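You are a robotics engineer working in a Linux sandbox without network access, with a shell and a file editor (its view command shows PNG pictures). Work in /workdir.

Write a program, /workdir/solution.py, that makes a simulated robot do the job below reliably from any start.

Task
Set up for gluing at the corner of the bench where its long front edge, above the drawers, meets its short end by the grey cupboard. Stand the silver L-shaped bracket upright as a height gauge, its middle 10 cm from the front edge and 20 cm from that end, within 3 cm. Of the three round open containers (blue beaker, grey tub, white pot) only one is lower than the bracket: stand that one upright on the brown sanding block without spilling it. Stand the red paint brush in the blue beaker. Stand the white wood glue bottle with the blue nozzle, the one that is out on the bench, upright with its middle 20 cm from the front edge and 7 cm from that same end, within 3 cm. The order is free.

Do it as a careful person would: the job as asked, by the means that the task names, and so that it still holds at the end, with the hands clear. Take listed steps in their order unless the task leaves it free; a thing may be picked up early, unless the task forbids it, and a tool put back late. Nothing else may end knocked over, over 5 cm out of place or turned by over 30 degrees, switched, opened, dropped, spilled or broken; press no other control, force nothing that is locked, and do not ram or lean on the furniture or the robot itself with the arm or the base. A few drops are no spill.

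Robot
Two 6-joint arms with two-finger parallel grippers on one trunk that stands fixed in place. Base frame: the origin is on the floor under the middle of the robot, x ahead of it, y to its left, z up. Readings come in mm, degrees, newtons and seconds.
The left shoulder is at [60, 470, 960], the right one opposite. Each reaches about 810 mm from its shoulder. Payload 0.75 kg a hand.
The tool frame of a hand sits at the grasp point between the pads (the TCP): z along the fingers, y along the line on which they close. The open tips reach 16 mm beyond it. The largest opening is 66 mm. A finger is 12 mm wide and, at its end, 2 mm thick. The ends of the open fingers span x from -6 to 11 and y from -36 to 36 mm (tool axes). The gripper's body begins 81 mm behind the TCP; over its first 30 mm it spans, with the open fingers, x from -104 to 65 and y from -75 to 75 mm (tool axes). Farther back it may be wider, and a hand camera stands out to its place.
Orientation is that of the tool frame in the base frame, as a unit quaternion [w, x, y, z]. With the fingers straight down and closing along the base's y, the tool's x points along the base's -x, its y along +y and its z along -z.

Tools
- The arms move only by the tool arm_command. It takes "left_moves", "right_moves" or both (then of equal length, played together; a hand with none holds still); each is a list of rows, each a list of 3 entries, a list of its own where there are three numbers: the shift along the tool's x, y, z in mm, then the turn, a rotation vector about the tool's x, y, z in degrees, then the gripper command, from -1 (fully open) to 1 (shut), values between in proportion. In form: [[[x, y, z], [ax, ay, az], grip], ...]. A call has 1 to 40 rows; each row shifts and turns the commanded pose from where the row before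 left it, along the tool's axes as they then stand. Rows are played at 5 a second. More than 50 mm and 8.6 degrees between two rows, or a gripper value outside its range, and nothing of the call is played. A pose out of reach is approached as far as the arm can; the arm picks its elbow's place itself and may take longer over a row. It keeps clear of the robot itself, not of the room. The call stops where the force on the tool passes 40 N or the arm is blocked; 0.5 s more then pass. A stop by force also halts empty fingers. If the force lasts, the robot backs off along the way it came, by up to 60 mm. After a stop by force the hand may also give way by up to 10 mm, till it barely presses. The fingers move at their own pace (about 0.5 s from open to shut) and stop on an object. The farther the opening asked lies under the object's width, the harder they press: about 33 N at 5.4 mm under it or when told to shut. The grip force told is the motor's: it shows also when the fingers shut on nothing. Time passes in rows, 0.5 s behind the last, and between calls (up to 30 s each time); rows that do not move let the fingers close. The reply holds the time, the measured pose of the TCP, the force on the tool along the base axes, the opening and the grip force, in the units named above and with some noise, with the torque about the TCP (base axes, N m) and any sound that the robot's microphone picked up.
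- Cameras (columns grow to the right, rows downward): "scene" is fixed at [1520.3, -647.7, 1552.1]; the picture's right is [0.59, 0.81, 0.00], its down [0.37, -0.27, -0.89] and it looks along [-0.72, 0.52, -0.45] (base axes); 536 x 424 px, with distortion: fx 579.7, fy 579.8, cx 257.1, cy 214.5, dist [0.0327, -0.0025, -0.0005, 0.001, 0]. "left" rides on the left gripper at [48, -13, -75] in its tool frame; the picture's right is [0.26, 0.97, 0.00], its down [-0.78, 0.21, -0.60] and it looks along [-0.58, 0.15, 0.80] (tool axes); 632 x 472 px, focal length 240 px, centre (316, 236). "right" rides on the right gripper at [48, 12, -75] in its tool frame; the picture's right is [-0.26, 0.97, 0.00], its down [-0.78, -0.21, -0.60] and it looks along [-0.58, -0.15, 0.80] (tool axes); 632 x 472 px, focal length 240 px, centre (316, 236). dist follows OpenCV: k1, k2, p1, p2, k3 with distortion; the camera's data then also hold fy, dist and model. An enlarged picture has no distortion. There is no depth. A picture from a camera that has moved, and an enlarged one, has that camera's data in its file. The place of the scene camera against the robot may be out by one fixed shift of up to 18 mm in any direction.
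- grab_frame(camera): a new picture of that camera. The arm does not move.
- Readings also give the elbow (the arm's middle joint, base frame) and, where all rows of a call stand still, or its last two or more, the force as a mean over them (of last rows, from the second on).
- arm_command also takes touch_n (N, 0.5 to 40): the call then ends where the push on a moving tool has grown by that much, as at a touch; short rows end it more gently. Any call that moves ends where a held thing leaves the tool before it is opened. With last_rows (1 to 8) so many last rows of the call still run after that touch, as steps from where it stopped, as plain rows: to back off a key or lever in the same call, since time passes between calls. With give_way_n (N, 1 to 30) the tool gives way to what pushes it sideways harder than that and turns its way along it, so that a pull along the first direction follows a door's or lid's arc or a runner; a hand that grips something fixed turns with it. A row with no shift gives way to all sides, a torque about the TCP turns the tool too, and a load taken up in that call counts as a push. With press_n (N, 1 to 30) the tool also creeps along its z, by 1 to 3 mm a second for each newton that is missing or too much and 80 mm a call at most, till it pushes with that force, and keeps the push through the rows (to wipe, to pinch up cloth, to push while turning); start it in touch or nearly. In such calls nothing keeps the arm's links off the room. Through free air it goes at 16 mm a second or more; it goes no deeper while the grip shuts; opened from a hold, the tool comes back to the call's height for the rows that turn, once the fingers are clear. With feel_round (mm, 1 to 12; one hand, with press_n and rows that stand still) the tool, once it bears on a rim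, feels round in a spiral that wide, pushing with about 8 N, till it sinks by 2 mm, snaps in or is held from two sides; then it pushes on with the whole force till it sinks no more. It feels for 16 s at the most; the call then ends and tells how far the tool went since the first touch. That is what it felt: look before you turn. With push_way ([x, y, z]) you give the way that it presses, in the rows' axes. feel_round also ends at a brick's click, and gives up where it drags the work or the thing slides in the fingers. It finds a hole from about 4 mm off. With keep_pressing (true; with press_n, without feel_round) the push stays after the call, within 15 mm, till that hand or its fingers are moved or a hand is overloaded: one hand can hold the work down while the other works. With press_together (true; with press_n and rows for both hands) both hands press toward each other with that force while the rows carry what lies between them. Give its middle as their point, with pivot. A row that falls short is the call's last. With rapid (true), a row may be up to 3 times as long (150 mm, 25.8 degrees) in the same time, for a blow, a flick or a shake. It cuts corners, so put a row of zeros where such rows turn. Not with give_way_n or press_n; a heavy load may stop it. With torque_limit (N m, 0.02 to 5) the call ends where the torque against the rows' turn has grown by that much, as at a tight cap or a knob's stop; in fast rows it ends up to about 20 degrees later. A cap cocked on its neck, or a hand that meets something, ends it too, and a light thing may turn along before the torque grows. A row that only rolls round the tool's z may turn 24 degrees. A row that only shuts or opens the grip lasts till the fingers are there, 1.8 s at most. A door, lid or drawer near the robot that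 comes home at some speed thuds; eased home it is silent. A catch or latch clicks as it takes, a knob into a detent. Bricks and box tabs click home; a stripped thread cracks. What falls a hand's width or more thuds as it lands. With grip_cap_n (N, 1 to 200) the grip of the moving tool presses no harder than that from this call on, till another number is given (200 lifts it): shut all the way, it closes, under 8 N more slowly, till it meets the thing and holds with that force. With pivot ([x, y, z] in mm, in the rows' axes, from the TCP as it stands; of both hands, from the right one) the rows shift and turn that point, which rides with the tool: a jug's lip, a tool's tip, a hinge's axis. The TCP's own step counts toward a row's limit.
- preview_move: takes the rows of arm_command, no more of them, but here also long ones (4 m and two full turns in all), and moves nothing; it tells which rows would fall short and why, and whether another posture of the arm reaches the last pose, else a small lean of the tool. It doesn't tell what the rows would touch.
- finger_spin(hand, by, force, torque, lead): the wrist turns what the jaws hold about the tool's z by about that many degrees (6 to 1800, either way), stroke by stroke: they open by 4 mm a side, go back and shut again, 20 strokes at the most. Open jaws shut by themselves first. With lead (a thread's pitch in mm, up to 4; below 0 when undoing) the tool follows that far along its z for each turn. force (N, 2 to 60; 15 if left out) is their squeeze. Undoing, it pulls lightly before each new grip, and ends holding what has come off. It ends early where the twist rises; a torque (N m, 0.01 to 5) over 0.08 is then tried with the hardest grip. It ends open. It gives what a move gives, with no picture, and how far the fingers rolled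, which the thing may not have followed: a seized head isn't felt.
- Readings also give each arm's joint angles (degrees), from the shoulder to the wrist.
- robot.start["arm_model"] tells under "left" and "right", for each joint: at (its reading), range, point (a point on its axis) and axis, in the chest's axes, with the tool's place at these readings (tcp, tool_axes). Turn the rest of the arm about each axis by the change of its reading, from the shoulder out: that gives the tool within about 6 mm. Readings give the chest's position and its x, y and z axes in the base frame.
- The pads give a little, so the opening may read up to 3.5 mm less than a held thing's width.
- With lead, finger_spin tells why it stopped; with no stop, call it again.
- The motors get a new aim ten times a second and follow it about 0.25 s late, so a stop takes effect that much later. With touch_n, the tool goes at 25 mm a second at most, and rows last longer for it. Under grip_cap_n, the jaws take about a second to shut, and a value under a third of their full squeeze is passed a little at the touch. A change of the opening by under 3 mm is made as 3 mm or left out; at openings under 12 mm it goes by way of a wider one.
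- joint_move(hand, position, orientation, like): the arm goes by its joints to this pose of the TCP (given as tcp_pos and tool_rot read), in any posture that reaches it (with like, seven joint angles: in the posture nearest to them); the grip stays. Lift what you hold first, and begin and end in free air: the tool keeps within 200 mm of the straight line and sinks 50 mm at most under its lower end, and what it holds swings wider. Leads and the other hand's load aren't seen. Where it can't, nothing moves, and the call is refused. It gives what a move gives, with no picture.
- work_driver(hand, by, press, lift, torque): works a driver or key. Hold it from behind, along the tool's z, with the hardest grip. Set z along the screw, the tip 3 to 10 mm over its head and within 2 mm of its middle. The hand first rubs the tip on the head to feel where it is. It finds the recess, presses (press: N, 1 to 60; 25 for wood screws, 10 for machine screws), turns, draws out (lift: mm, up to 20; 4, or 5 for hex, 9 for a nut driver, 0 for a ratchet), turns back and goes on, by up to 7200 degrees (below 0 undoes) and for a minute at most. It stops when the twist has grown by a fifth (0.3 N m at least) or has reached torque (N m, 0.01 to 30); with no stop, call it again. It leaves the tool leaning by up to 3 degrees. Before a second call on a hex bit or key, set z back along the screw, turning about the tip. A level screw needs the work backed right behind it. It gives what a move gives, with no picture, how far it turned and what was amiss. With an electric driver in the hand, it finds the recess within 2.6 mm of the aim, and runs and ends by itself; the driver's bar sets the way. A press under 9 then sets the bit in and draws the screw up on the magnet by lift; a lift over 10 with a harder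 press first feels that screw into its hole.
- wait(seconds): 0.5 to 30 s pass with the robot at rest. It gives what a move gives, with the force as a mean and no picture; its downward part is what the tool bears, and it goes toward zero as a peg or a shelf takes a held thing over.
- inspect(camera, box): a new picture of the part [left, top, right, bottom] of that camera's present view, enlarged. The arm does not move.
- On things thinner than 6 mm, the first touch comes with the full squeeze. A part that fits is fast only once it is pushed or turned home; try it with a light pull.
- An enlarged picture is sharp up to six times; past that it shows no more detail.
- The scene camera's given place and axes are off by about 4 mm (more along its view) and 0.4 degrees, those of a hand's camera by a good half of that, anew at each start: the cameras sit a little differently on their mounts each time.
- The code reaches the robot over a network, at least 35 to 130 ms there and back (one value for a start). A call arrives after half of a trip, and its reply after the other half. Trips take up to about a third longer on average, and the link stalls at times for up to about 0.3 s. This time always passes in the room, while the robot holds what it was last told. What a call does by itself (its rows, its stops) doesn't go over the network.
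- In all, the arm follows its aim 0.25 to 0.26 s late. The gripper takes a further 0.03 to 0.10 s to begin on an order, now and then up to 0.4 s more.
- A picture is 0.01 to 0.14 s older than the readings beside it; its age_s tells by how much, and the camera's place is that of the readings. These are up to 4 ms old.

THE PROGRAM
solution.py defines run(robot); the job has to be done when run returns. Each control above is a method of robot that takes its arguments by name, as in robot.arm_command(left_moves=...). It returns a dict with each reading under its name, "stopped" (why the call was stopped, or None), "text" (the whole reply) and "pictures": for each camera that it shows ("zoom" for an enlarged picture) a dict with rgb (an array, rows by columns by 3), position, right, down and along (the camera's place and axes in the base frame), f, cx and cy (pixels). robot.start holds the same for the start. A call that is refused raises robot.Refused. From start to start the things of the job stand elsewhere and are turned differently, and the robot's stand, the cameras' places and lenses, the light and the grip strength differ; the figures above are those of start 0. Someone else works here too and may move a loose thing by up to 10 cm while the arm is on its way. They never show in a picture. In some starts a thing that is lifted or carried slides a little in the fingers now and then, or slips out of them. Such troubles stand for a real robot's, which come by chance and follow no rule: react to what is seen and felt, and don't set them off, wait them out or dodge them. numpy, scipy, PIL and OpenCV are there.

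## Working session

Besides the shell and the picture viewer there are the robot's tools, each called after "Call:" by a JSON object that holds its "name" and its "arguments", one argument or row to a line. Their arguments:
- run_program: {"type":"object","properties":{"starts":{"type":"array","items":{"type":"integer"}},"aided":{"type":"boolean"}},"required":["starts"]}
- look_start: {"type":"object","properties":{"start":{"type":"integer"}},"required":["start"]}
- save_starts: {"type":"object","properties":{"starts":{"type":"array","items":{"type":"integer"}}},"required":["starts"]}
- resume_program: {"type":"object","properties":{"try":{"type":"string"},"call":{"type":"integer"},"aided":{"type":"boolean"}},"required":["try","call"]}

Start 0 reads:
clock: 0.0
left_tcp_pos: [321.0, 726.1, 1104.8]
left_tool_rot: [-0.012, 0.0, 1.0, -0.012]
left_force: [-0.9, 0.0, -0.1]
left_ft_torque: [-0.03, -0.01, -0.02]
left_grip_width: 65.9
left_finger_force: 0.0
left_joint angles: [-44.4, 3.3, 0.0, 77.4, 0.0, 101.3, -44.4]
left_elbow: [115.1, 524.1, 1255.9]
right_tcp_pos: [272.1, -100.6, 1115.9]
right_tool_rot: [-0.003, -0.001, 1.0, -0.005]
right_force: [-0.4, 0.4, -0.2]
right_ft_torque: [-0.03, 0.05, 0.01]
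right_grip_width: 65.9
right_finger_force: 0.0
right_joint angles: [60.1, 16.0, 0.0, 57.7, 0.0, 106.9, 60.0]
right_elbow: [130.0, -348.9, 1231.9]
chest position: [-0.0, -0.1, 960.0]
chest axes: [[1.0, 0.0002, 0.0], [-0.0002, 1.0, 0.0], [0.0, 0.0, 1.0]]
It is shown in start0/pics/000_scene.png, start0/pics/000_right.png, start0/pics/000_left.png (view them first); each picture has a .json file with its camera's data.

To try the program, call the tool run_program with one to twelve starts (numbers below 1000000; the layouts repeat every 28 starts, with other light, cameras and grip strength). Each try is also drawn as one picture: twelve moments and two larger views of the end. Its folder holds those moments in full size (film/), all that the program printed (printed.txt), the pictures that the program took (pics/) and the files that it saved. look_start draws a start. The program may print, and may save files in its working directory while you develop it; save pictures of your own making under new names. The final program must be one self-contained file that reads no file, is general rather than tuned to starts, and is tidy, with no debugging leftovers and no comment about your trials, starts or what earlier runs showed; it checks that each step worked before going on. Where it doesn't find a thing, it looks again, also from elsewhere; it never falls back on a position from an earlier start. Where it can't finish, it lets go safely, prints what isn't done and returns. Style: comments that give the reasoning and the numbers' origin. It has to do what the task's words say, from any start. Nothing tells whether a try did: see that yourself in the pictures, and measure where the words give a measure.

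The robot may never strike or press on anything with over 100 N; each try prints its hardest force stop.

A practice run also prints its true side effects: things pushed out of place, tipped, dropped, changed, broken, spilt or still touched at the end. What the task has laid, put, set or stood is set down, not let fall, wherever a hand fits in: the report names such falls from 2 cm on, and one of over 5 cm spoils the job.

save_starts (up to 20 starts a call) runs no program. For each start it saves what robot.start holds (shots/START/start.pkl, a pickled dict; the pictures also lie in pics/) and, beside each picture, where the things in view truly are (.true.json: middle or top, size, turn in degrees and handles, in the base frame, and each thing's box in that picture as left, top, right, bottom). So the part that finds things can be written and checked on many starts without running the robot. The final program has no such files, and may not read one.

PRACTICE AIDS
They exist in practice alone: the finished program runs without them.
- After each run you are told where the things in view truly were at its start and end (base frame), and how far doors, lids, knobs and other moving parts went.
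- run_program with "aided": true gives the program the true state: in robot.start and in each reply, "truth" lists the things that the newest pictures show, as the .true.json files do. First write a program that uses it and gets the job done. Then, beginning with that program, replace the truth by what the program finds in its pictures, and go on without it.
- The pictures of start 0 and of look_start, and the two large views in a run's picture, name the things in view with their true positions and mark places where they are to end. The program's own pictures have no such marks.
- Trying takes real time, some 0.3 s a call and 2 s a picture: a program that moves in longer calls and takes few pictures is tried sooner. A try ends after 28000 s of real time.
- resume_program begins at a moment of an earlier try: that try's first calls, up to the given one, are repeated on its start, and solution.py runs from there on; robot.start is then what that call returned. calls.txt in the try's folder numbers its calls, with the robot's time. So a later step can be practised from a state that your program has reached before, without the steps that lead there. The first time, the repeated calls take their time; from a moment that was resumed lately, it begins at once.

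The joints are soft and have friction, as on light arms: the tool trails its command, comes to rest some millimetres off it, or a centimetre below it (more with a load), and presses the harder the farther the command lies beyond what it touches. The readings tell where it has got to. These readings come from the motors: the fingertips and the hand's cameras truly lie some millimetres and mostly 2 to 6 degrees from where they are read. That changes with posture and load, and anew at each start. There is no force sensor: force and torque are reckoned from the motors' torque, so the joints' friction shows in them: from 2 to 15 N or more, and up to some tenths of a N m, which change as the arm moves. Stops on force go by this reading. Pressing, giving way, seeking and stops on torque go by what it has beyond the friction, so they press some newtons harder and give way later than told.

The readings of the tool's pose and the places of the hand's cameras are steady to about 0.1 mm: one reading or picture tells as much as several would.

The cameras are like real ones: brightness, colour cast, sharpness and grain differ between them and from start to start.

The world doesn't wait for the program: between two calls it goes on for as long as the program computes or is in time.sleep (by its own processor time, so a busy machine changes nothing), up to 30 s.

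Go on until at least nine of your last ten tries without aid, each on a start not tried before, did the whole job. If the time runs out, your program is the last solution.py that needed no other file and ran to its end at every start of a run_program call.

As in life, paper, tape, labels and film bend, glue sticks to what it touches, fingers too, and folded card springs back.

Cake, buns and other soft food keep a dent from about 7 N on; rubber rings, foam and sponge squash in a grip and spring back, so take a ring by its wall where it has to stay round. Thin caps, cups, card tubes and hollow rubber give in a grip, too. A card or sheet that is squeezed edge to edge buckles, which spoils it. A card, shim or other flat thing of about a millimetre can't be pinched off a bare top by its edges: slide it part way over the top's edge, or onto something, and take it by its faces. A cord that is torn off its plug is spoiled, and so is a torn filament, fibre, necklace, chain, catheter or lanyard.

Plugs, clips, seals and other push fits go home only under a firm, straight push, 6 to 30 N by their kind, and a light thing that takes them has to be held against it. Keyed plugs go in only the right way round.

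```bash
cd /workdir; ls -laR . | head -60; for f in start0/pics/*.json; do echo $f; cat $f; echo; done; nproc; free -g; python3 -V; pip list 2>/dev/null
```

```text
.:
total 16
drwxr-xr-x  4 agent agent 4096 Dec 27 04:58 .
drwxr-xr-x 22 root  root  4096 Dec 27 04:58 ..
drwxr-xr-x  2 agent agent 4096 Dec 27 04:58 pics
drwxr-xr-x  3 agent agent 4096 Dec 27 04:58 start0

./pics:
total 8
drwxr-xr-x 2 agent agent 4096 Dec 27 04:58 .
drwxr-xr-x 4 agent agent 4096 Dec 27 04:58 ..

./start0:
total 12
drwxr-xr-x 3 agent agent 4096 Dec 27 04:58 .
drwxr-xr-x 4 agent agent 4096 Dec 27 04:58 ..
drwxr-xr-x 2 agent agent 4096 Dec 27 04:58 pics

./start0/pics:
total 1096
drwxr-xr-x 2 agent agent   4096 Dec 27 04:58 .
drwxr-xr-x 3 agent agent   4096 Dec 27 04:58 ..
-rw-r--r-- 1 agent agent    196 Jan  1  1970 000_left.json
-rw-r--r-- 1 agent agent 351292 Jan  1  1970 000_left.png
-rw-r--r-- 1 agent agent    196 Jan  1  1970 000_right.json
-rw-r--r-- 1 agent agent 447277 Jan  1  1970 000_right.png
-rw-r--r-- 1 agent agent    274 Jan  1  1970 000_scene.json
-rw-r--r-- 1 agent agent 295008 Jan  1  1970 000_scene.png
start0/pics/000_left.json
{"position": [275.0, 715.5, 1181.8], "right": [-0.2562, 0.9665, -0.0157], "down": [0.7893, 0.2185, 0.5739], "along": [0.558, 0.1346, -0.8188], "f": 240.0, "cx": 316.0, "cy": 236.0, "age_s": 0.051}
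start0/pics/000_right.json
{"position": [223.7, -87.2, 1191.3], "right": [0.2548, 0.9669, -0.0094], "down": [0.7786, -0.1995, 0.595], "along": [0.5736, -0.159, -0.8036], "f": 240.0, "cx": 316.0, "cy": 236.0, "age_s": 0.038}
start0/pics/000_scene.json
{"position": [1520.3, -647.7, 1552.1], "right": [0.5882, 0.8087, 0.0], "down": [0.3663, -0.2665, -0.8915], "along": [-0.7209, 0.5244, -0.453], "f": 579.7, "cx": 257.1, "cy": 214.5, "fy": 579.8, "dist": [0.0327, -0.0025, -0.0005, 0.001, 0], "model": "radial", "age_s": 0.046}
2
               total        used        free      shared  buff/cache   available
Mem:               3           0           3           0           0           3
Swap:              0           0           0
Python 3.13.15
```

View /workdir/start0/pics/000_scene.png

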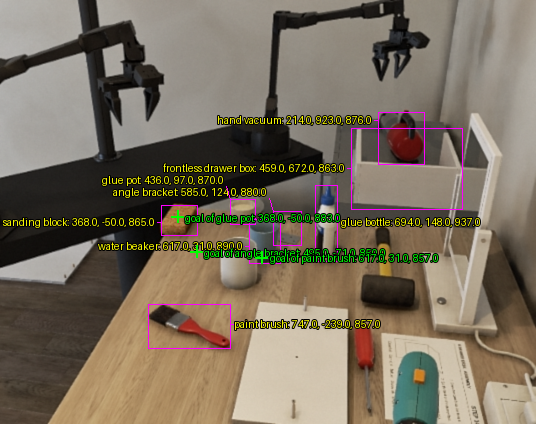

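View /workdir/start0/pics/000_right.png

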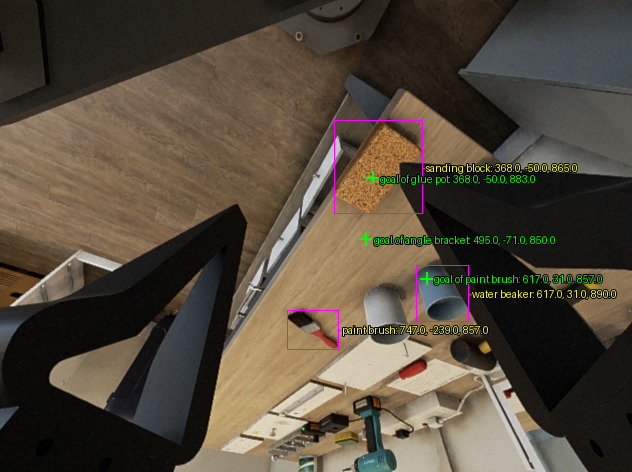

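View /workdir/start0/pics/000_left.png

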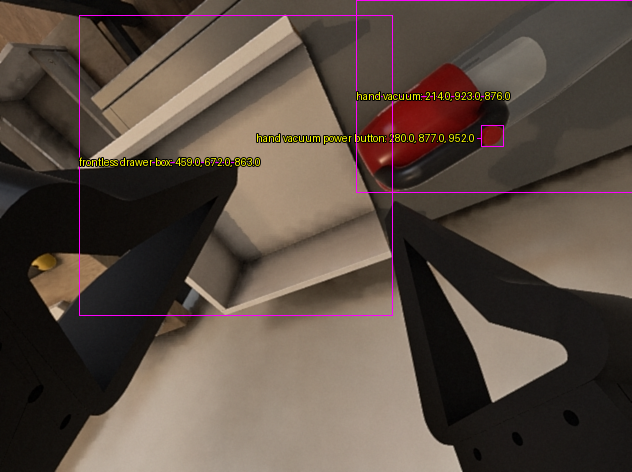

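Call:
{"name": "save_starts", "arguments": {
  "starts": [0,1,2,3,4,5,6,7,8,9,10,11,12,13,14,15,16,17,18,19]
}}

```text
shots/0: start.pkl, pics/000_scene.true.json, pics/000_right.true.json, pics/000_left.true.json
shots/1: start.pkl, pics/000_scene.true.json, pics/000_right.true.json, pics/000_left.true.json
shots/2: start.pkl, pics/000_scene.true.json, pics/000_right.true.json, pics/000_left.true.json
shots/3: start.pkl, pics/000_scene.true.json, pics/000_right.true.json, pics/000_left.true.json
shots/4: start.pkl, pics/000_scene.true.json, pics/000_right.true.json, pics/000_left.true.json
shots/5: start.pkl, pics/000_scene.true.json, pics/000_right.true.json, pics/000_left.true.json
shots/6: start.pkl, pics/000_scene.true.json, pics/000_right.true.json, pics/000_left.true.json
shots/7: start.pkl, pics/000_scene.true.json, pics/000_right.true.json, pics/000_left.true.json
shots/8: start.pkl, pics/000_scene.true.json, pics/000_right.true.json, pics/000_left.true.json
shots/9: start.pkl, pics/000_scene.true.json, pics/000_right.true.json, pics/000_left.true.json
shots/10: start.pkl, pics/000_scene.true.json, pics/000_right.true.json, pics/000_left.true.json
shots/11: start.pkl, pics/000_scene.true.json, pics/000_right.true.json, pics/000_left.true.json
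shots/12: start.pkl, pics/000_scene.true.json, pics/000_right.true.json, pics/000_left.true.json
shots/13: start.pkl, pics/000_scene.true.json, pics/000_right.true.json, pics/000_left.true.json
shots/14: start.pkl, pics/000_scene.true.json, pics/000_right.true.json, pics/000_left.true.json
shots/15: start.pkl, pics/000_scene.true.json, pics/000_right.true.json, pics/000_left.true.json
shots/16: start.pkl, pics/000_scene.true.json, pics/000_right.true.json, pics/000_left.true.json
shots/17: start.pkl, pics/000_scene.true.json, pics/000_right.true.json, pics/000_left.true.json
shots/18: start.pkl, pics/000_scene.true.json, pics/000_right.true.json, pics/000_left.true.json
shots/19: start.pkl, pics/000_scene.true.json, pics/000_right.true.json, pics/000_left.true.json
```

Call:
{"name": "save_starts", "arguments": {
  "starts": [20,21,22,23,24,25,26,27,28,29,30,31,32,33,34,35,36,37,38,39]
}}

```text
shots/20: start.pkl, pics/000_scene.true.json, pics/000_right.true.json, pics/000_left.true.json
shots/21: start.pkl, pics/000_scene.true.json, pics/000_right.true.json, pics/000_left.true.json
shots/22: start.pkl, pics/000_scene.true.json, pics/000_right.true.json, pics/000_left.true.json
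shots/23: start.pkl, pics/000_scene.true.json, pics/000_right.true.json, pics/000_left.true.json
shots/24: start.pkl, pics/000_scene.true.json, pics/000_right.true.json, pics/000_left.true.json
shots/25: start.pkl, pics/000_scene.true.json, pics/000_right.true.json, pics/000_left.true.json
shots/26: start.pkl, pics/000_scene.true.json, pics/000_right.true.json, pics/000_left.true.json
shots/27: start.pkl, pics/000_scene.true.json, pics/000_right.true.json, pics/000_left.true.json
shots/28: start.pkl, pics/000_scene.true.json, pics/000_right.true.json, pics/000_left.true.json
shots/29: start.pkl, pics/000_scene.true.json, pics/000_right.true.json, pics/000_left.true.json
shots/30: start.pkl, pics/000_scene.true.json, pics/000_right.true.json, pics/000_left.true.json
shots/31: start.pkl, pics/000_scene.true.json, pics/000_right.true.json, pics/000_left.true.json
shots/32: start.pkl, pics/000_scene.true.json, pics/000_right.true.json, pics/000_left.true.json
shots/33: start.pkl, pics/000_scene.true.json, pics/000_right.true.json, pics/000_left.true.json
shots/34: start.pkl, pics/000_scene.true.json, pics/000_right.true.json, pics/000_left.true.json
shots/35: start.pkl, pics/000_scene.true.json, pics/000_right.true.json, pics/000_left.true.json
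shots/36: start.pkl, pics/000_scene.true.json, pics/000_right.true.json, pics/000_left.true.json
shots/37: start.pkl, pics/000_scene.true.json, pics/000_right.true.json, pics/000_left.true.json
shots/38: start.pkl, pics/000_scene.true.json, pics/000_right.true.json, pics/000_left.true.json
shots/39: start.pkl, pics/000_scene.true.json, pics/000_right.true.json, pics/000_left.true.json
```

```bash
cd /workdir; ls shots/0 shots/0/pics; cat shots/0/pics/000_scene.true.json; echo; cat shots/0/pics/000_right.true.json; python3 -c "
import pickle, numpy as np
d=pickle.load(open('shots/0/start.pkl','rb'))
for k,v in d.items():
    if k=='pictures':
        for c,p in v.items(): print(c,{a:(b.shape if a=='rgb' else b) for a,b in p.items()})
    else: print(k,':',v)
import cv2, scipy, PIL; print(cv2.__version__, scipy.__version__, np.__version__, PIL.__version__)
"; python3 -c "import matplotlib"; python3 -c "import torch";python3 -c "import sklearn"; which gcc
```

```text
shots/0:
pics
start.pkl

shots/0/pics:
000_left.json
000_left.png
000_left.true.json
000_right.json
000_right.png
000_right.true.json
000_scene.json
000_scene.png
000_scene.true.json
{"time_s": 0.0, "things": [{"name": "angle bracket", "centre": [585.0, 124.0, 880.0], "size": [60.0, 40.0, 60.0], "yaw": 30.0, "tilt": 0, "foot_top_z": [850.0, 910.0], "box": [273, 211, 301, 245]}, {"name": "workbench top", "top": [1204.0, -352.0, 850.0], "size": [770.0, 1770.0], "yaw": -135.0}, {"name": "glue pot", "centre": [436.0, 97.0, 870.0], "size": [66.0, 64.0, 40.0], "yaw": -128.0, "tilt": 0, "foot_top_z": [850.0, 890.0], "box": [230, 199, 255, 224]}, {"name": "sanding block", "centre": [368.0, -50.0, 865.0], "size": [110.0, 62.0, 30.0], "yaw": -46.0, "tilt": 0, "foot_top_z": [850.0, 880.0], "box": [161, 205, 197, 235]},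 {"name": "paint brush", "centre": [747.0, -239.0, 857.0], "size": [176.0, 41.0, 13.0], "yaw": -160.0, "tilt": 0, "foot_top_z": [850.0, 863.0], "handles": [[795.0, -221.0, 856.0]], "box": [148, 304, 230, 348]}, {"name": "water beaker", "centre": [617.0, 31.0, 890.0], "size": [68.0, 66.0, 80.0], "yaw": -103.0, "tilt": 0, "foot_top_z": [850.0, 930.0], "box": [249, 219, 280, 263]}, {"name": "glue bottle", "centre": [694.0, 148.0, 937.0], "size": [66.0, 42.0, 175.0], "yaw": -33.0, "tilt": 0, "foot_top_z": [850.0, 1025.0], "box": [315, 185, 337, 261]}, {"name": "hand vacuum power button", "centre": [280.0, 877.0, 952.0], "handles": [[279.0, 877.0, 954.0]], "moves": "slides", "axis": [0.01, -0.01, -1.0], "now": -0.0, "shut_open": [0.0, 2.0]}, {"name": "frontless drawer box", "centre": [459.0, 672.0, 863.0], "size": [303.0, 300.0, 125.0], "yaw": -135.0, "tilt": 0, "foot_top_z": [800.0, 925.0], "box": [351, 128, 462, 209]}, {"name": "hand vacuum", "centre": [214.0, 923.0, 876.0], "size": [381.0, 104.0, 154.0], "yaw": -35.0, "tilt": 1, "foot_top_z": [796.0, 956.0], "handles": [[315.0, 852.0, 938.0]], "box": [378, 112, 424, 164]}]}
{"time_s": 0.0, "things": [{"name": "angle bracket", "centre": [585.0, 124.0, 880.0], "size": [60.0, 40.0, 60.0], "yaw": 30.0, "tilt": 0, "foot_top_z": [850.0, 910.0]}, {"name": "workbench top", "top": [1204.0, -352.0, 850.0], "size": [770.0, 1770.0], "yaw": -135.0}, {"name": "glue pot", "centre": [436.0, 97.0, 870.0], "size": [66.0, 64.0, 40.0], "yaw": -128.0, "tilt": 0, "foot_top_z": [850.0, 890.0]}, {"name": "sanding block", "centre": [368.0, -50.0, 865.0], "size": [110.0, 62.0, 30.0], "yaw": -46.0, "tilt": 0, "foot_top_z": [850.0, 880.0], "box": [334, 120, 422, 213]}, {"name": "paint brush", "centre": [747.0, -239.0, 857.0], "size": [176.0, 41.0, 13.0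], "yaw": -160.0, "tilt": 0, "foot_top_z": [850.0, 863.0], "handles": [[795.0, -221.0, 856.0]], "box": [287, 310, 338, 349]}, {"name": "water beaker", "centre": [617.0, 31.0, 890.0], "size": [68.0, 66.0, 80.0], "yaw": -103.0, "tilt": 0, "foot_top_z": [850.0, 930.0], "box": [416, 265, 468, 321]}, {"name": "glue bottle", "centre": [694.0, 148.0, 937.0], "size": [66.0, 42.0, 175.0], "yaw": -33.0, "tilt": 0, "foot_top_z": [850.0, 1025.0]}, {"name": "hand vacuum power button", "centre": [280.0, 877.0, 952.0], "handles": [[279.0, 877.0, 954.0]], "moves": "slides", "axis": [0.01, -0.01, -1.0], "now": -0.0, "shut_open": [0.0, 2.0]}, {"name": "frontless drawer box", "centre": [459.0, 672.0, 863.0], "size": [303.0, 300.0, 125.0], "yaw": -135.0, "tilt": 0, "foot_top_z": [800.0, 925.0]}, {"name": "hand vacuum", "centre": [214.0, 923.0, 876.0], "size": [381.0, 104.0, 154.0], "yaw": -35.0, "tilt": 1, "foot_top_z": [796.0, 956.0], "handles": [[315.0, 852.0, 938.0]]}]}stopped : None
text : clock: 0.0
left_tcp_pos: [321.0, 726.1, 1104.8]
left_tool_rot: [-0.012, 0.0, 1.0, -0.012]
left_force: [-0.9, 0.0, -0.1]
left_ft_torque: [-0.03, -0.01, -0.02]
left_grip_width: 65.9
left_finger_force: 0.0
left_joint angles: [-44.4, 3.3, 0.0, 77.4, 0.0, 101.3, -44.4]
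left_elbow: [115.1, 524.1, 1255.9]
right_tcp_pos: [272.1, -100.6, 1115.9]
right_tool_rot: [-0.003, -0.001, 1.0, -0.005]
right_force: [-0.4, 0.4, -0.2]
right_ft_torque: [-0.03, 0.05, 0.01]
right_grip_width: 65.9
right_finger_force: 0.0
right_joint angles: [60.1, 16.0, 0.0, 57.7, 0.0, 106.9, 60.0]
right_elbow: [130.0, -348.9, 1231.9]
chest position: [-0.0, -0.1, 960.0]
chest axes: [[1.0, 0.0002, 0.0], [-0.0002, 1.0, 0.0], [0.0, 0.0, 1.0]]
clock : 0.0
left_tcp_pos : [321.0, 726.1, 1104.8]
left_tool_rot : [-0.012, 0.0, 1.0, -0.012]
left_force : [-0.9, 0.0, -0.1]
left_ft_torque : [-0.03, -0.01, -0.02]
left_grip_width : 65.9
left_finger_force : 0.0
left_joint angles : [-44.4, 3.3, 0.0, 77.4, 0.0, 101.3, -44.4]
left_elbow : [115.1, 524.1, 1255.9]
right_tcp_pos : [272.1, -100.6, 1115.9]
right_tool_rot : [-0.003, -0.001, 1.0, -0.005]
right_force : [-0.4, 0.4, -0.2]
right_ft_torque : [-0.03, 0.05, 0.01]
right_grip_width : 65.9
right_finger_force : 0.0
right_joint angles : [60.1, 16.0, 0.0, 57.7, 0.0, 106.9, 60.0]
right_elbow : [130.0, -348.9, 1231.9]
chest position : [-0.0, -0.1, 960.0]
chest axes : [[1.0, 0.0002, 0.0], [-0.0002, 1.0, 0.0], [0.0, 0.0, 1.0]]
scene {'position': array([1520.3, -647.7, 1552.1]), 'right': array([0.5882, 0.8087, 0.    ]), 'down': array([ 0.3663, -0.2665, -0.8915]), 'along': array([-0.7209,  0.5244, -0.453 ]), 'f': 579.7, 'cx': 257.1, 'cy': 214.5, 'fy': 579.8, 'dist': array([ 0.0327, -0.0025, -0.0005,  0.001 ,  0.    ]), 'model': 'radial', 'age_s': 0.046, 'rgb': (424, 536, 3)}
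right {'position': array([ 223.7,  -87.2, 1191.3]), 'right': array([ 0.2548,  0.9669, -0.0094]), 'down': array([ 0.7786, -0.1995,  0.595 ]), 'along': array([ 0.5736, -0.159 , -0.8036]), 'f': 240.0, 'cx': 316.0, 'cy': 236.0, 'age_s': 0.038, 'rgb': (472, 632, 3)}
left {'position': array([ 275. ,  715.5, 1181.8]), 'right': array([-0.2562,  0.9665, -0.0157]), 'down': array([0.7893, 0.2185, 0.5739]), 'along': array([ 0.558 ,  0.1346, -0.8188]), 'f': 240.0, 'cx': 316.0, 'cy': 236.0, 'age_s': 0.051, 'rgb': (472, 632, 3)}
arm_model : {'left': {'at': [-44.43, 3.28, 0.0, 77.43, -0.04, 101.28, -44.43], 'range': [[-175.0, 175.0], [-104.0, 70.0], [0.0, 0.0], [2.0, 178.0], [-175.0, 175.0], [-105.0, 126.0], [-175.0, 175.0]], 'point': [[60.0, 470.0, -48.1], [60.0, 470.0, 0.0], [60.0, 470.0, 0.0], [114.7, 523.6, 296.1], [255.6, 661.8, 328.4], [326.1, 730.9, 344.6], [323.5, 728.4, 239.9]], 'axis': [[0.0, 0.0, -1.0], [-0.7001, 0.7141, 0.0], [0.0, 0.0, 0.0], [-0.7001, 0.7141, 0.0], [-0.7047, -0.6909, -0.1615], [-0.7002, 0.714, 0.0007], [0.0252, 0.0238, 0.9994]], 'slides': [False, False, False, False, False, False, False], 'tcp': [321.1, 726.1, 144.9], 'tool_axes': [[-0.9997, -0.0006, 0.0245], [-0.0012, 0.9997, -0.0238], [-0.0245, -0.0238, -0.9994]]}, 'right': {'at': [60.13, 16.03, 0.0, 57.71, 0.05, 106.94, 59.97], 'range': [[-175.0, 175.0], [-104.0, 70.0], [0.0, 0.0], [2.0, 178.0], [-175.0, 175.0], [-105.0, 126.0], [-175.0, 175.0]], 'point': [[60.0, -470.0, -48.0], [60.0, -470.0, 0.0], [60.0, -470.0, 0.0], [129.8, -348.5, 271.9], [225.4, -182.0, 327.9], [273.2, -98.8, 355.9], [272.5, -99.8, 251.1]], 'axis': [[0.0, 0.0, 1.0], [-0.8671, 0.4981, 0.0], [0.0, 0.0, 0.0], [-0.8671, 0.4981, 0.0], [0.4782, 0.8325, 0.2799], [-0.8673, 0.4979, 0.0008], [-0.0067, -0.01, -0.9999]], 'slides': [False, False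, False, False, False, False, False], 'tcp': [272.0, -100.8, 156.1], 'tool_axes': [[-1.0, -0.0021, 0.0059], [-0.0021, 0.9999, -0.01], [-0.0059, -0.01, -0.9999]]}}
4.12.0 1.16.1 2.3.5 12.3.0Traceback (most recent call last):
  File "<string>", line 1, in <module>
    import matplotlib
ModuleNotFoundError: No module named 'matplotlib'
Traceback (most recent call last):
  File "<string>", line 1, in <module>
    import torch
ModuleNotFoundError: No module named 'torch'
Traceback (most recent call last):
  File "<string>", line 1, in <module>
    import sklearn
ModuleNotFoundError: No module named 'sklearn'
which: no gcc in (/usr/local/sbin:/usr/local/bin:/usr/sbin:/usr/bin:/sbin:/bin)
```

```bash
cd /workdir; mkdir -p dev; cat > dev/tab.py <<'E'
import json,pickle,numpy as np
from PIL import Image
for s in range(40):
    t=json.load(open(f'shots/{s}/pics/000_scene.true.json'))['things']
    d=pickle.load(open(f'shots/{s}/start.pkl','rb'))
    b=[x for x in t if x['name']=='workbench top'][0]
    print(s,'bench',b['top'],b['size'],b['yaw'],'cam',d['pictures']['scene']['position'],'R',d['right_tcp_pos'],'L',d['left_tcp_pos'], d['chest position'])
    print('    ', ' | '.join(f"{x['name'][:9]} {[int(v) for v in x['centre']]} {[int(v) for v in x['size']]} y{int(x['yaw'])} t{x['tilt']}" for x in t if x['name'] in('angle bracket','glue pot','sanding block','paint brush','water beaker','glue bottle')), [x['name'] for x in t if x['name'] not in('angle bracket','glue pot','sanding block','paint brush','water beaker','glue bottle','workbench top','hand vacuum','hand vacuum power button','frontless drawer box')])
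E
python3 dev/tab.py
python3 -c "
import pickle,numpy as np,cv2
for cam in ['scene','right']:
  ims=[]
  for s in range(12):
    d=pickle.load(open(f'shots/{s}/start.pkl','rb'))
    im=d['pictures'][cam]['rgb'][:,:,::-1].copy(); cv2.putText(im,str(s),(5,25),0,0.9,(0,255,0),2); ims.append(im)
  cv2.imwrite(f'dev/m_{cam}.png',np.vstack([np.hstack(ims[i:i+4]) for i in range(0,12,4)]))
"
```

```text
0 bench [1204.0, -352.0, 850.0] [770.0, 1770.0] -135.0 cam [1520.3 -647.7 1552.1] R [272.1, -100.6, 1115.9] L [321.0, 726.1, 1104.8] [-0.0, -0.1, 960.0]
     angle bra [585, 124, 880] [60, 40, 60] y30 t0 | glue pot [436, 97, 870] [66, 64, 40] y-128 t0 | sanding b [368, -50, 865] [110, 62, 30] y-46 t0 | paint bru [747, -239, 857] [176, 41, 13] y-160 t0 | water bea [617, 31, 890] [68, 66, 80] y-103 t0 | glue bott [694, 148, 937] [66, 42, 175] y-33 t0 []
1 bench [1168.0, -317.0, 850.0] [770.0, 1770.0] -135.0 cam [ 324.9 -809.9 1192. ] R [275.6, -89.9, 1115.7] L [301.3, 187.6, 1117.3] [-0.2, -0.0, 960.0]
     angle bra [508, 230, 880] [60, 40, 60] y-46 t0 | glue pot [438, 139, 870] [66, 64, 40] y51 t0 | sanding b [307, 48, 865] [110, 62, 30] y58 t0 | paint bru [577, -170, 857] [176, 41, 13] y170 t0 | water bea [614, 89, 890] [68, 66, 80] y25 t0 | glue bott [605, 217, 937] [66, 42, 175] y65 t0 ['glue tub', 'drawer box right wheel']
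2 bench [1168.0, -317.0, 850.0] [770.0, 1770.0] -135.0 cam [1306.5 -402.6 1229.8] R [270.8, -104.6, 1116.1] L [263.0, 123.2, 1116.3] [0.1, -0.0, 960.1]
     angle bra [498, 180, 880] [60, 40, 60] y145 t0 | glue pot [448, 129, 870] [66, 64, 40] y-44 t0 | sanding b [358, 67, 865] [110, 62, 30] y121 t0 | paint bru [690, -266, 857] [176, 41, 13] y102 t0 | water bea [539, 38, 890] [68, 66, 80] y159 t0 | glue bott [685, 125, 937] [66, 42, 175] y62 t0 ['glue tub']
3 bench [1168.0, -317.0, 850.0] [770.0, 1770.0] -135.0 cam [ 619.5 -868.5 1191.8] R [281.2, -70.2, 1115.0] L [306.1, 178.8, 1116.9] [0.0, 0.1, 959.9]
     angle bra [496, 231, 880] [60, 40, 60] y-92 t0 | glue pot [538, 148, 870] [66, 64, 40] y40 t0 | sanding b [341, 58, 865] [110, 62, 30] y34 t0 | paint bru [697, -231, 857] [176, 41, 13] y-78 t0 | water bea [613, 76, 890] [68, 66, 80] y43 t0 | glue bott [657, 183, 937] [66, 42, 175] y122 t0 ['glue tub', 'drawer box right wheel']
4 bench [1168.0, -246.0, 850.0] [770.0, 1770.0] -135.0 cam [1124.8 -481.1 1396. ] R [300.5, -470.4, 1158.1] L [307.6, 283.9, 1117.8] [-0.0, -0.0, 960.1]
     angle bra [522, 243, 880] [60, 40, 60] y121 t0 | glue pot [433, 178, 870] [66, 64, 40] y87 t0 | sanding b [325, 116, 865] [110, 62, 30] y43 t0 | paint bru [624, -120, 857] [176, 41, 13] y-22 t0 | water bea [537, 83, 890] [68, 66, 80] y36 t0 | glue bott [586, 326, 937] [66, 42, 175] y17 t0 ['drawer box right wheel']
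5 bench [1168.0, -317.0, 850.0] [770.0, 1770.0] -135.0 cam [ 922.7 -696.8 1243.1] R [285.6, -52.9, 1115.3] L [291.4, 202.4, 1117.0] [-0.1, 0.2, 960.0]
     angle bra [495, 211, 880] [60, 40, 60] y-66 t0 | glue pot [424, 170, 870] [66, 64, 40] y41 t0 | sanding b [353, 53, 865] [110, 62, 30] y-81 t0 | paint bru [692, -220, 857] [176, 41, 13] y-120 t0 | water bea [547, 57, 890] [68, 66, 80] y-94 t0 | glue bott [670, 132, 937] [66, 42, 175] y141 t0 ['glue tub', 'drawer box right wheel']
6 bench [1204.0, -281.0, 850.0] [770.0, 1770.0] -135.0 cam [ 918.6 -625.3 1226. ] R [277.9, -83.0, 1139.2] L [292.4, 200.0, 1117.6] [-0.1, -0.3, 960.2]
     angle bra [539, 290, 880] [60, 40, 60] y-177 t0 | glue pot [493, 139, 870] [66, 64, 40] y146 t0 | sanding b [383, 79, 865] [110, 62, 30] y-33 t0 | paint bru [651, -161, 857] [176, 41, 13] y-136 t0 | water bea [574, 92, 890] [68, 66, 80] y-53 t0 | glue bott [650, 277, 937] [66, 42, 175] y-112 t0 []
7 bench [1168.0, -317.0, 850.0] [770.0, 1770.0] -135.0 cam [ 847.9 -669.9 1273.1] R [276.0, -89.4, 1136.2] L [230.2, 678.4, 1131.6] [0.1, -0.1, 960.0]
     angle bra [538, 144, 880] [60, 40, 60] y117 t0 | glue pot [432, 115, 870] [66, 64, 40] y176 t0 | sanding b [322, 30, 865] [110, 62, 30] y-119 t0 | paint bru [587, -136, 857] [176, 41, 13] y135 t0 | water bea [646, 93, 890] [68, 66, 80] y38 t0 | glue bott [599, 226, 937] [66, 42, 175] y-75 t0 ['drawer box right wheel', 'glue tub']
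8 bench [1168.0, -317.0, 850.0] [770.0, 1770.0] -135.0 cam [ 135.5  750.6 1223.8] R [280.4, -73.6, 1115.9] L [304.9, 180.4, 1116.9] [-0.1, 0.0, 960.0]
     angle bra [516, 246, 880] [60, 40, 60] y-66 t0 | glue pot [419, 140, 870] [66, 64, 40] y137 t0 | sanding b [348, 57, 865] [110, 62, 30] y99 t0 | paint bru [657, -262, 857] [176, 41, 13] y-137 t0 | water bea [511, 46, 890] [68, 66, 80] y164 t0 | glue bott [705, 118, 937] [66, 42, 175] y42 t0 ['glue tub', 'drawer box right wheel']
9 bench [1239.0, -317.0, 850.0] [770.0, 1770.0] -135.0 cam [  834.7 -1124.   1307.9] R [276.4, -86.9, 1116.2] L [302.7, 744.1, 1102.9] [-0.1, -0.2, 960.0]
     angle bra [557, 226, 880] [60, 40, 60] y47 t0 | glue pot [472, 134, 870] [66, 64, 40] y117 t0 | sanding b [428, -37, 865] [110, 62, 30] y134 t0 | paint bru [680, -218, 857] [176, 41, 13] y-122 t0 | water bea [664, 64, 890] [68, 66, 80] y-152 t0 | glue bott [660, 197, 937] [66, 42, 175] y-19 t0 ['drawer box right wheel']
10 bench [1203.0, -281.0, 850.0] [770.0, 1770.0] -135.0 cam [1091.9 -420.9 1344. ] R [282.9, -65.0, 1116.5] L [293.8, 198.7, 1145.2] [-0.1, -0.0, 959.9]
     angle bra [580, 198, 880] [60, 40, 60] y53 t0 | glue pot [477, 163, 870] [66, 64, 40] y108 t0 | sanding b [376, 25, 865] [110, 62, 30] y-37 t0 | paint bru [611, -153, 857] [176, 41, 13] y36 t0 | water bea [592, 84, 890] [68, 66, 80] y80 t0 | glue bott [606, 327, 937] [66, 42, 175] y-69 t0 ['glue tub']
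11 bench [1203.0, -352.0, 850.0] [770.0, 1770.0] -135.0 cam [ 921.1 -731.4 1361.4] R [273.4, -96.4, 1115.7] L [312.3, 734.2, 1101.5] [0.1, 0.1, 960.1]
     angle bra [517, 180, 880] [60, 40, 60] y-61 t0 | glue pot [555, -5, 870] [66, 64, 40] y-16 t0 | sanding b [362, 17, 865] [110, 62, 30] y101 t0 | paint bru [677, -296, 857] [176, 41, 13] y-144 t0 | water bea [660, 93, 890] [68, 66, 80] y179 t0 | glue bott [643, 243, 937] [66, 42, 175] y29 t0 ['drawer box right wheel']
12 bench [1168.0, -317.0, 850.0] [770.0, 1770.0] -135.0 cam [1100.8 -482.9 1379.1] R [276.2, -89.2, 1141.0] L [257.8, 133.6, 1151.9] [-0.2, -0.1, 959.9]
     angle bra [488, 208, 880] [60, 40, 60] y-168 t0 | glue pot [458, 92, 870] [66, 64, 40] y-162 t0 | sanding b [349, 50, 865] [110, 62, 30] y-26 t0 | paint bru [641, -209, 857] [176, 41, 13] y-162 t0 | water bea [564, 60, 890] [68, 66, 80] y56 t0 | glue bott [637, 182, 937] [66, 42, 175] y27 t0 ['glue tub']
13 bench [1203.0, -352.0, 850.0] [770.0, 1770.0] -135.0 cam [1133.1 -429.  1459.6] R [268.4, -109.4, 1116.9] L [309.2, 737.8, 1102.4] [0.1, 0.1, 959.8]
     angle bra [559, 220, 880] [60, 40, 60] y-12 t0 | glue pot [508, 130, 870] [66, 64, 40] y-170 t0 | sanding b [370, -13, 865] [110, 62, 30] y36 t0 | paint bru [613, -182, 857] [176, 41, 13] y157 t0 | water bea [604, 8, 890] [68, 66, 80] y156 t0 | glue bott [664, 121, 937] [66, 42, 175] y-172 t0 ['drawer box right wheel', 'drawer box left wheel']
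14 bench [1168.0, -246.0, 850.0] [770.0, 1770.0] -135.0 cam [ 867.5 -914.  1458. ] R [286.6, -46.3, 1115.2] L [330.9, 256.0, 1117.5] [0.1, 0.1, 960.0]
     angle bra [503, 309, 880] [60, 40, 60] y-178 t0 | glue pot [412, 231, 870] [66, 64, 40] y127 t0 | sanding b [354, 112, 865] [110, 62, 30] y16 t0 | paint bru [511, -118, 857] [176, 41, 13] y-47 t0 | water bea [518, 146, 890] [68, 66, 80] y-173 t0 | glue bott [626, 237, 937] [66, 42, 175] y-42 t0 ['glue tub', 'drawer box right wheel']
15 bench [1203.0, -281.0, 850.0] [770.0, 1770.0] -135.0 cam [ 628.7 -777.4 1380.8] R [287.6, -37.0, 1114.4] L [308.7, 173.8, 1140.9] [0.1, 0.0, 960.0]
     angle bra [510, 244, 880] [60, 40, 60] y136 t0 | glue pot [508, 139, 870] [66, 64, 40] y-38 t0 | sanding b [359, 83, 865] [110, 62, 30] y-58 t0 | paint bru [672, -170, 857] [176, 41, 13] y-32 t0 | water bea [631, 122, 890] [68, 66, 80] y-143 t0 | glue bott [670, 271, 937] [66, 42, 175] y138 t0 ['glue tub']
16 bench [1168.0, -246.0, 850.0] [770.0, 1770.0] -135.0 cam [1077.5 -609.8 1352.4] R [300.3, -470.4, 1157.9] L [309.3, 282.5, 1170.9] [0.1, 0.1, 960.0]
     angle bra [525, 313, 880] [60, 40, 60] y110 t0 | glue pot [378, 192, 870] [66, 64, 40] y-37 t0 | sanding b [325, 91, 865] [110, 62, 30] y47 t0 | paint bru [709, -168, 857] [176, 41, 13] y-113 t0 | water bea [508, 119, 890] [68, 66, 80] y46 t0 | glue bott [689, 250, 937] [66, 42, 175] y73 t0 []
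17 bench [1168.0, -317.0, 850.0] [770.0, 1770.0] -135.0 cam [ 577.4 -798.  1271.5] R [278.5, -81.9, 1115.6] L [302.7, 184.3, 1156.3] [-0.1, 0.1, 960.0]
     angle bra [498, 226, 880] [60, 40, 60] y-37 t0 | glue pot [407, 119, 870] [66, 64, 40] y-136 t0 | sanding b [335, 10, 865] [110, 62, 30] y127 t0 | paint bru [623, -237, 857] [176, 41, 13] y-117 t0 | water bea [617, 127, 890] [68, 66, 80] y119 t0 | glue bott [689, 197, 937] [66, 42, 175] y120 t0 ['glue tub']
18 bench [1203.0, -352.0, 850.0] [770.0, 1770.0] -135.0 cam [1034.  -737.8 1307.5] R [266.0, -115.1, 1117.0] L [313.2, 733.6, 1103.6] [-0.1, 0.0, 960.1]
     angle bra [525, 185, 880] [60, 40, 60] y61 t0 | glue pot [455, 66, 870] [66, 64, 40] y125 t0 | sanding b [349, 13, 865] [110, 62, 30] y51 t0 | paint bru [722, -248, 857] [176, 41, 13] y-13 t0 | water bea [592, 30, 890] [68, 66, 80] y90 t0 | glue bott [636, 196, 937] [66, 42, 175] y-14 t0 ['drawer box right wheel']
19 bench [1203.0, -352.0, 850.0] [770.0, 1770.0] -135.0 cam [ 744.5 -840.1 1349.5] R [279.2, -78.3, 1115.6] L [271.8, 102.0, 1116.6] [-0.2, 0.1, 960.0]
     angle bra [530, 199, 880] [60, 40, 60] y64 t0 | glue pot [453, 120, 870] [66, 64, 40] y-148 t0 | sanding b [378, 1, 865] [110, 62, 30] y36 t0 | paint bru [703, -287, 857] [176, 41, 13] y134 t0 | water bea [548, 15, 890] [68, 66, 80] y-135 t0 | glue bott [653, 168, 937] [66, 42, 175] y-46 t0 ['glue tub']
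20 bench [1168.0, -317.0, 850.0] [770.0, 1770.0] -135.0 cam [1100.8 -387.  1371.3] R [280.1, -76.2, 1115.9] L [287.4, 207.4, 1117.5] [0.0, -0.0, 960.1]
     angle bra [525, 241, 880] [60, 40, 60] y74 t0 | glue pot [477, 75, 870] [66, 64, 40] y40 t0 | sanding b [339, 66, 865] [110, 62, 30] y147 t0 | paint bru [541, -166, 857] [176, 41, 13] y-98 t0 | water bea [634, 83, 890] [68, 66, 80] y-41 t0 | glue bott [643, 228, 937] [66, 42, 175] y-144 t0 ['glue tub', 'drawer box right wheel']
21 bench [1168.0, -246.0, 850.0] [770.0, 1770.0] -135.0 cam [ 592.  -895.6 1263.6] R [300.5, -470.1, 1158.4] L [280.9, 216.2, 1160.9] [-0.1, -0.1, 959.9]
     angle bra [479, 262, 880] [60, 40, 60] y-150 t0 | glue pot [433, 184, 870] [66, 64, 40] y36 t0 | sanding b [338, 136, 865] [110, 62, 30] y-43 t0 | paint bru [689, -127, 857] [176, 41, 13] y-143 t0 | water bea [566, 177, 890] [68, 66, 80] y99 t0 | glue bott [609, 347, 937] [66, 42, 175] y34 t0 []
22 bench [1168.0, -317.0, 850.0] [770.0, 1770.0] -135.0 cam [1118.1 -545.  1278.3] R [282.0, -69.2, 1115.3] L [301.7, 185.8, 1117.0] [0.0, 0.0, 960.1]
     angle bra [499, 233, 880] [60, 40, 60] y-35 t0 | glue pot [443, 96, 870] [66, 64, 40] y125 t0 | sanding b [320, 36, 865] [110, 62, 30] y19 t0 | paint bru [671, -189, 857] [176, 41, 13] y-49 t0 | water bea [582, 93, 890] [68, 66, 80] y97 t0 | glue bott [638, 175, 937] [66, 42, 175] y-26 t0 ['glue tub', 'drawer box right wheel']
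23 bench [1168.0, -246.0, 850.0] [770.0, 1770.0] -135.0 cam [ 943.8 -705.6 1202.4] R [285.0, -53.9, 1115.4] L [287.7, 207.2, 1117.4] [-0.1, 0.2, 960.0]
     angle bra [526, 218, 880] [60, 40, 60] y-119 t0 | glue pot [414, 190, 870] [66, 64, 40] y55 t0 | sanding b [313, 104, 865] [110, 62, 30] y-134 t0 | paint bru [613, -190, 857] [176, 41, 13] y-43 t0 | water bea [596, 144, 890] [68, 66, 80] y163 t0 | glue bott [645, 267, 937] [66, 42, 175] y-40 t0 ['glue tub']
24 bench [1168.0, -317.0, 850.0] [770.0, 1770.0] -135.0 cam [ 868.2 -717.2 1211.1] R [284.0, -61.1, 1115.6] L [294.3, 197.8, 1140.6] [0.2, 0.0, 960.0]
     angle bra [494, 245, 880] [60, 40, 60] y49 t0 | glue pot [419, 118, 870] [66, 64, 40] y50 t0 | sanding b [334, 45, 865] [110, 62, 30] y1 t0 | paint bru [579, -224, 857] [176, 41, 13] y142 t0 | water bea [526, 38, 890] [68, 66, 80] y149 t0 | glue bott [660, 169, 937] [66, 42, 175] y141 t0 ['glue tub', 'drawer box right wheel']
25 bench [1203.0, -352.0, 850.0] [770.0, 1770.0] -135.0 cam [ 1003.3 -1093.4  1419. ] R [273.9, -96.4, 1115.9] L [241.8, 667.6, 1111.6] [0.1, -0.0, 959.9]
     angle bra [528, 182, 880] [60, 40, 60] y171 t0 | glue pot [450, 127, 870] [66, 64, 40] y-141 t0 | sanding b [388, 32, 865] [110, 62, 30] y133 t0 | paint bru [711, -233, 857] [176, 41, 13] y132 t0 | water bea [544, 29, 890] [68, 66, 80] y117 t0 | glue bott [651, 172, 937] [66, 42, 175] y20 t0 ['right cam lock', 'drawer box right wheel']
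26 bench [1168.0, -317.0, 850.0] [770.0, 1770.0] -135.0 cam [1225.8  -68.3 1391. ] R [272.1, -101.0, 1116.5] L [285.2, 209.9, 1117.6] [0.1, 0.2, 960.1]
     angle bra [481, 214, 880] [60, 40, 60] y112 t0 | glue pot [411, 127, 870] [66, 64, 40] y-147 t0 | sanding b [335, 48, 865] [110, 62, 30] y-32 t0 | paint bru [531, -186, 857] [176, 41, 13] y-35 t0 | water bea [535, 74, 890] [68, 66, 80] y72 t0 | glue bott [677, 163, 937] [66, 42, 175] y-88 t0 ['drawer box right wheel', 'glue tub']
27 bench [1168.0, -317.0, 850.0] [770.0, 1770.0] -135.0 cam [1267.3 -171.5 1370.4] R [279.2, -79.1, 1116.3] L [291.2, 753.1, 1103.0] [-0.2, 0.0, 960.0]
     angle bra [495, 198, 880] [60, 40, 60] y-135 t0 | glue pot [403, 136, 870] [66, 64, 40] y-141 t0 | sanding b [355, 4, 865] [110, 62, 30] y120 t0 | paint bru [643, -173, 857] [176, 41, 13] y-133 t0 | water bea [520, 27, 890] [68, 66, 80] y26 t0 | glue bott [596, 254, 937] [66, 42, 175] y120 t0 ['drawer box right wheel', 'glue tub']
28 bench [1203.0, -352.0, 850.0] [770.0, 1770.0] -135.0 cam [1344.4 -206.4 1258.2] R [272.0, -101.0, 1116.1] L [306.3, 178.5, 1116.3] [0.1, 0.1, 960.0]
     angle bra [585, 124, 880] [60, 40, 60] y30 t0 | glue pot [436, 97, 870] [66, 64, 40] y-128 t0 | sanding b [368, -50, 865] [110, 62, 30] y-46 t0 | paint bru [747, -239, 857] [176, 41, 13] y-160 t0 | water bea [617, 30, 890] [68, 66, 80] y-103 t0 | glue bott [694, 148, 937] [66, 42, 175] y-33 t0 ['drawer box right wheel']
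29 bench [1168.0, -317.0, 850.0] [770.0, 1770.0] -135.0 cam [ 848.9 -714.8 1249.6] R [281.0, -73.3, 1115.4] L [331.4, 256.1, 1117.2] [-0.0, 0.2, 959.9]
     angle bra [508, 230, 880] [60, 40, 60] y-46 t0 | glue pot [438, 139, 870] [66, 64, 40] y51 t0 | sanding b [307, 48, 865] [110, 62, 30] y58 t0 | paint bru [577, -170, 857] [176, 41, 13] y170 t0 | water bea [614, 89, 890] [68, 66, 80] y25 t0 | glue bott [605, 217, 937] [66, 42, 175] y65 t0 ['drawer box right wheel', 'glue tub']
30 bench [1168.0, -317.0, 850.0] [770.0, 1770.0] -135.0 cam [  838.4 -1123.4  1510.7] R [272.3, -101.0, 1137.6] L [268.4, 110.4, 1116.1] [0.0, 0.1, 960.0]
     angle bra [498, 180, 880] [60, 40, 60] y145 t0 | glue pot [448, 129, 870] [66, 64, 40] y-44 t0 | sanding b [359, 67, 865] [110, 62, 30] y121 t0 | paint bru [690, -266, 857] [176, 41, 13] y102 t0 | water bea [539, 38, 890] [68, 66, 80] y159 t0 | glue bott [685, 125, 937] [66, 42, 175] y62 t0 ['glue tub']
31 bench [1168.0, -317.0, 850.0] [770.0, 1770.0] -135.0 cam [1102.6 -976.8 1527.6] R [283.2, -62.2, 1115.2] L [299.2, 190.4, 1117.1] [0.1, -0.1, 959.9]
     angle bra [496, 231, 880] [60, 40, 60] y-92 t0 | glue pot [538, 148, 870] [66, 64, 40] y40 t0 | sanding b [341, 58, 865] [110, 62, 30] y34 t0 | paint bru [697, -231, 857] [176, 41, 13] y-78 t0 | water bea [613, 76, 890] [68, 66, 80] y43 t0 | glue bott [657, 183, 937] [66, 42, 175] y122 t0 ['glue tub', 'drawer box right wheel']
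32 bench [1168.0, -246.0, 850.0] [770.0, 1770.0] -135.0 cam [ 500.  -753.8 1337.1] R [286.3, -50.9, 1115.2] L [313.4, 277.5, 1158.1] [-0.0, -0.2, 960.1]
     angle bra [522, 243, 880] [60, 40, 60] y121 t0 | glue pot [433, 178, 870] [66, 64, 40] y87 t0 | sanding b [325, 116, 865] [110, 62, 30] y43 t0 | paint bru [624, -120, 857] [176, 41, 13] y-22 t0 | water bea [537, 83, 890] [68, 66, 80] y36 t0 | glue bott [586, 326, 937] [66, 42, 175] y17 t0 ['glue tub', 'drawer box right wheel']
33 bench [1168.0, -317.0, 850.0] [770.0, 1770.0] -135.0 cam [ 677.3 -789.7 1277.5] R [280.2, -75.1, 1116.2] L [287.9, 207.6, 1117.7] [-0.0, -0.0, 960.2]
     angle bra [495, 211, 880] [60, 40, 60] y-66 t0 | glue pot [424, 170, 870] [66, 64, 40] y41 t0 | sanding b [353, 53, 865] [110, 62, 30] y-81 t0 | paint bru [692, -220, 857] [176, 41, 13] y-120 t0 | water bea [547, 57, 890] [68, 66, 80] y-94 t0 | glue bott [670, 132, 937] [66, 42, 175] y141 t0 ['glue tub', 'drawer box right wheel']
34 bench [1203.0, -281.0, 850.0] [770.0, 1770.0] -135.0 cam [1112.3 -550.9 1340.9] R [300.5, -470.1, 1158.6] L [295.4, 195.3, 1117.0] [0.1, 0.1, 960.0]
     angle bra [539, 290, 880] [60, 40, 60] y-177 t0 | glue pot [493, 139, 870] [66, 64, 40] y146 t0 | sanding b [383, 78, 865] [110, 62, 30] y-33 t0 | paint bru [651, -161, 857] [176, 41, 13] y-136 t0 | water bea [574, 92, 890] [68, 66, 80] y-53 t0 | glue bott [650, 276, 937] [66, 42, 175] y-112 t0 []
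35 bench [1168.0, -317.0, 850.0] [770.0, 1770.0] -135.0 cam [1045.  -557.9 1241.1] R [282.1, -69.7, 1115.8] L [301.1, 186.8, 1116.6] [0.1, 0.1, 960.2]
     angle bra [538, 144, 880] [60, 40, 60] y117 t0 | glue pot [432, 115, 870] [66, 64, 40] y176 t0 | sanding b [322, 30, 865] [110, 62, 30] y-119 t0 | paint bru [587, -136, 857] [176, 41, 13] y135 t0 | water bea [646, 93, 890] [68, 66, 80] y38 t0 | glue bott [599, 226, 937] [66, 42, 175] y-75 t0 ['glue tub', 'drawer box right wheel']
36 bench [1168.0, -317.0, 850.0] [770.0, 1770.0] -135.0 cam [ 811.8 -766.6 1202.3] R [281.3, -71.4, 1115.8] L [312.2, 166.8, 1116.4] [0.0, 0.1, 959.9]
     angle bra [516, 246, 880] [60, 40, 60] y-66 t0 | glue pot [419, 140, 870] [66, 64, 40] y137 t0 | sanding b [348, 57, 865] [110, 62, 30] y99 t0 | paint bru [657, -262, 857] [176, 41, 13] y-137 t0 | water bea [511, 46, 890] [68, 66, 80] y164 t0 | glue bott [705, 118, 937] [66, 42, 175] y42 t0 ['glue tub', 'drawer box right wheel']
37 bench [1239.0, -317.0, 850.0] [770.0, 1770.0] -135.0 cam [1015.5 -582.8 1432.2] R [268.8, -109.1, 1116.7] L [302.7, 744.0, 1102.9] [0.1, 0.2, 960.1]
     angle bra [557, 226, 880] [60, 40, 60] y47 t0 | glue pot [472, 134, 870] [66, 64, 40] y117 t0 | sanding b [428, -37, 865] [110, 62, 30] y134 t0 | paint bru [680, -218, 857] [176, 41, 13] y-122 t0 | water bea [664, 64, 890] [68, 66, 80] y-153 t0 | glue bott [660, 197, 937] [66, 42, 175] y-19 t0 ['drawer box right wheel']
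38 bench [1203.0, -281.0, 850.0] [770.0, 1770.0] -135.0 cam [ 837.9 -652.4 1243. ] R [283.3, -63.6, 1116.4] L [286.6, 209.0, 1117.1] [0.1, -0.0, 960.1]
     angle bra [580, 198, 880] [60, 40, 60] y53 t0 | glue pot [477, 163, 870] [66, 64, 40] y108 t0 | sanding b [376, 25, 865] [110, 62, 30] y-37 t0 | paint bru [611, -153, 857] [176, 41, 13] y36 t0 | water bea [592, 84, 890] [68, 66, 80] y80 t0 | glue bott [606, 327, 937] [66, 42, 175] y-69 t0 ['glue tub']
39 bench [1203.0, -352.0, 850.0] [770.0, 1770.0] -135.0 cam [ 625.2 -849.5 1249.7] R [278.5, -81.4, 1115.5] L [267.1, 113.7, 1116.3] [-0.0, -0.2, 960.0]
     angle bra [517, 180, 880] [60, 40, 60] y-61 t0 | glue pot [555, -5, 870] [66, 64, 40] y-16 t0 | sanding b [362, 17, 865] [110, 62, 30] y101 t0 | paint bru [677, -296, 857] [176, 41, 13] y-144 t0 | water bea [660, 93, 890] [68, 66, 80] y179 t0 | glue bott [643, 243, 937] [66, 42, 175] y29 t0 ['glue tub']
```

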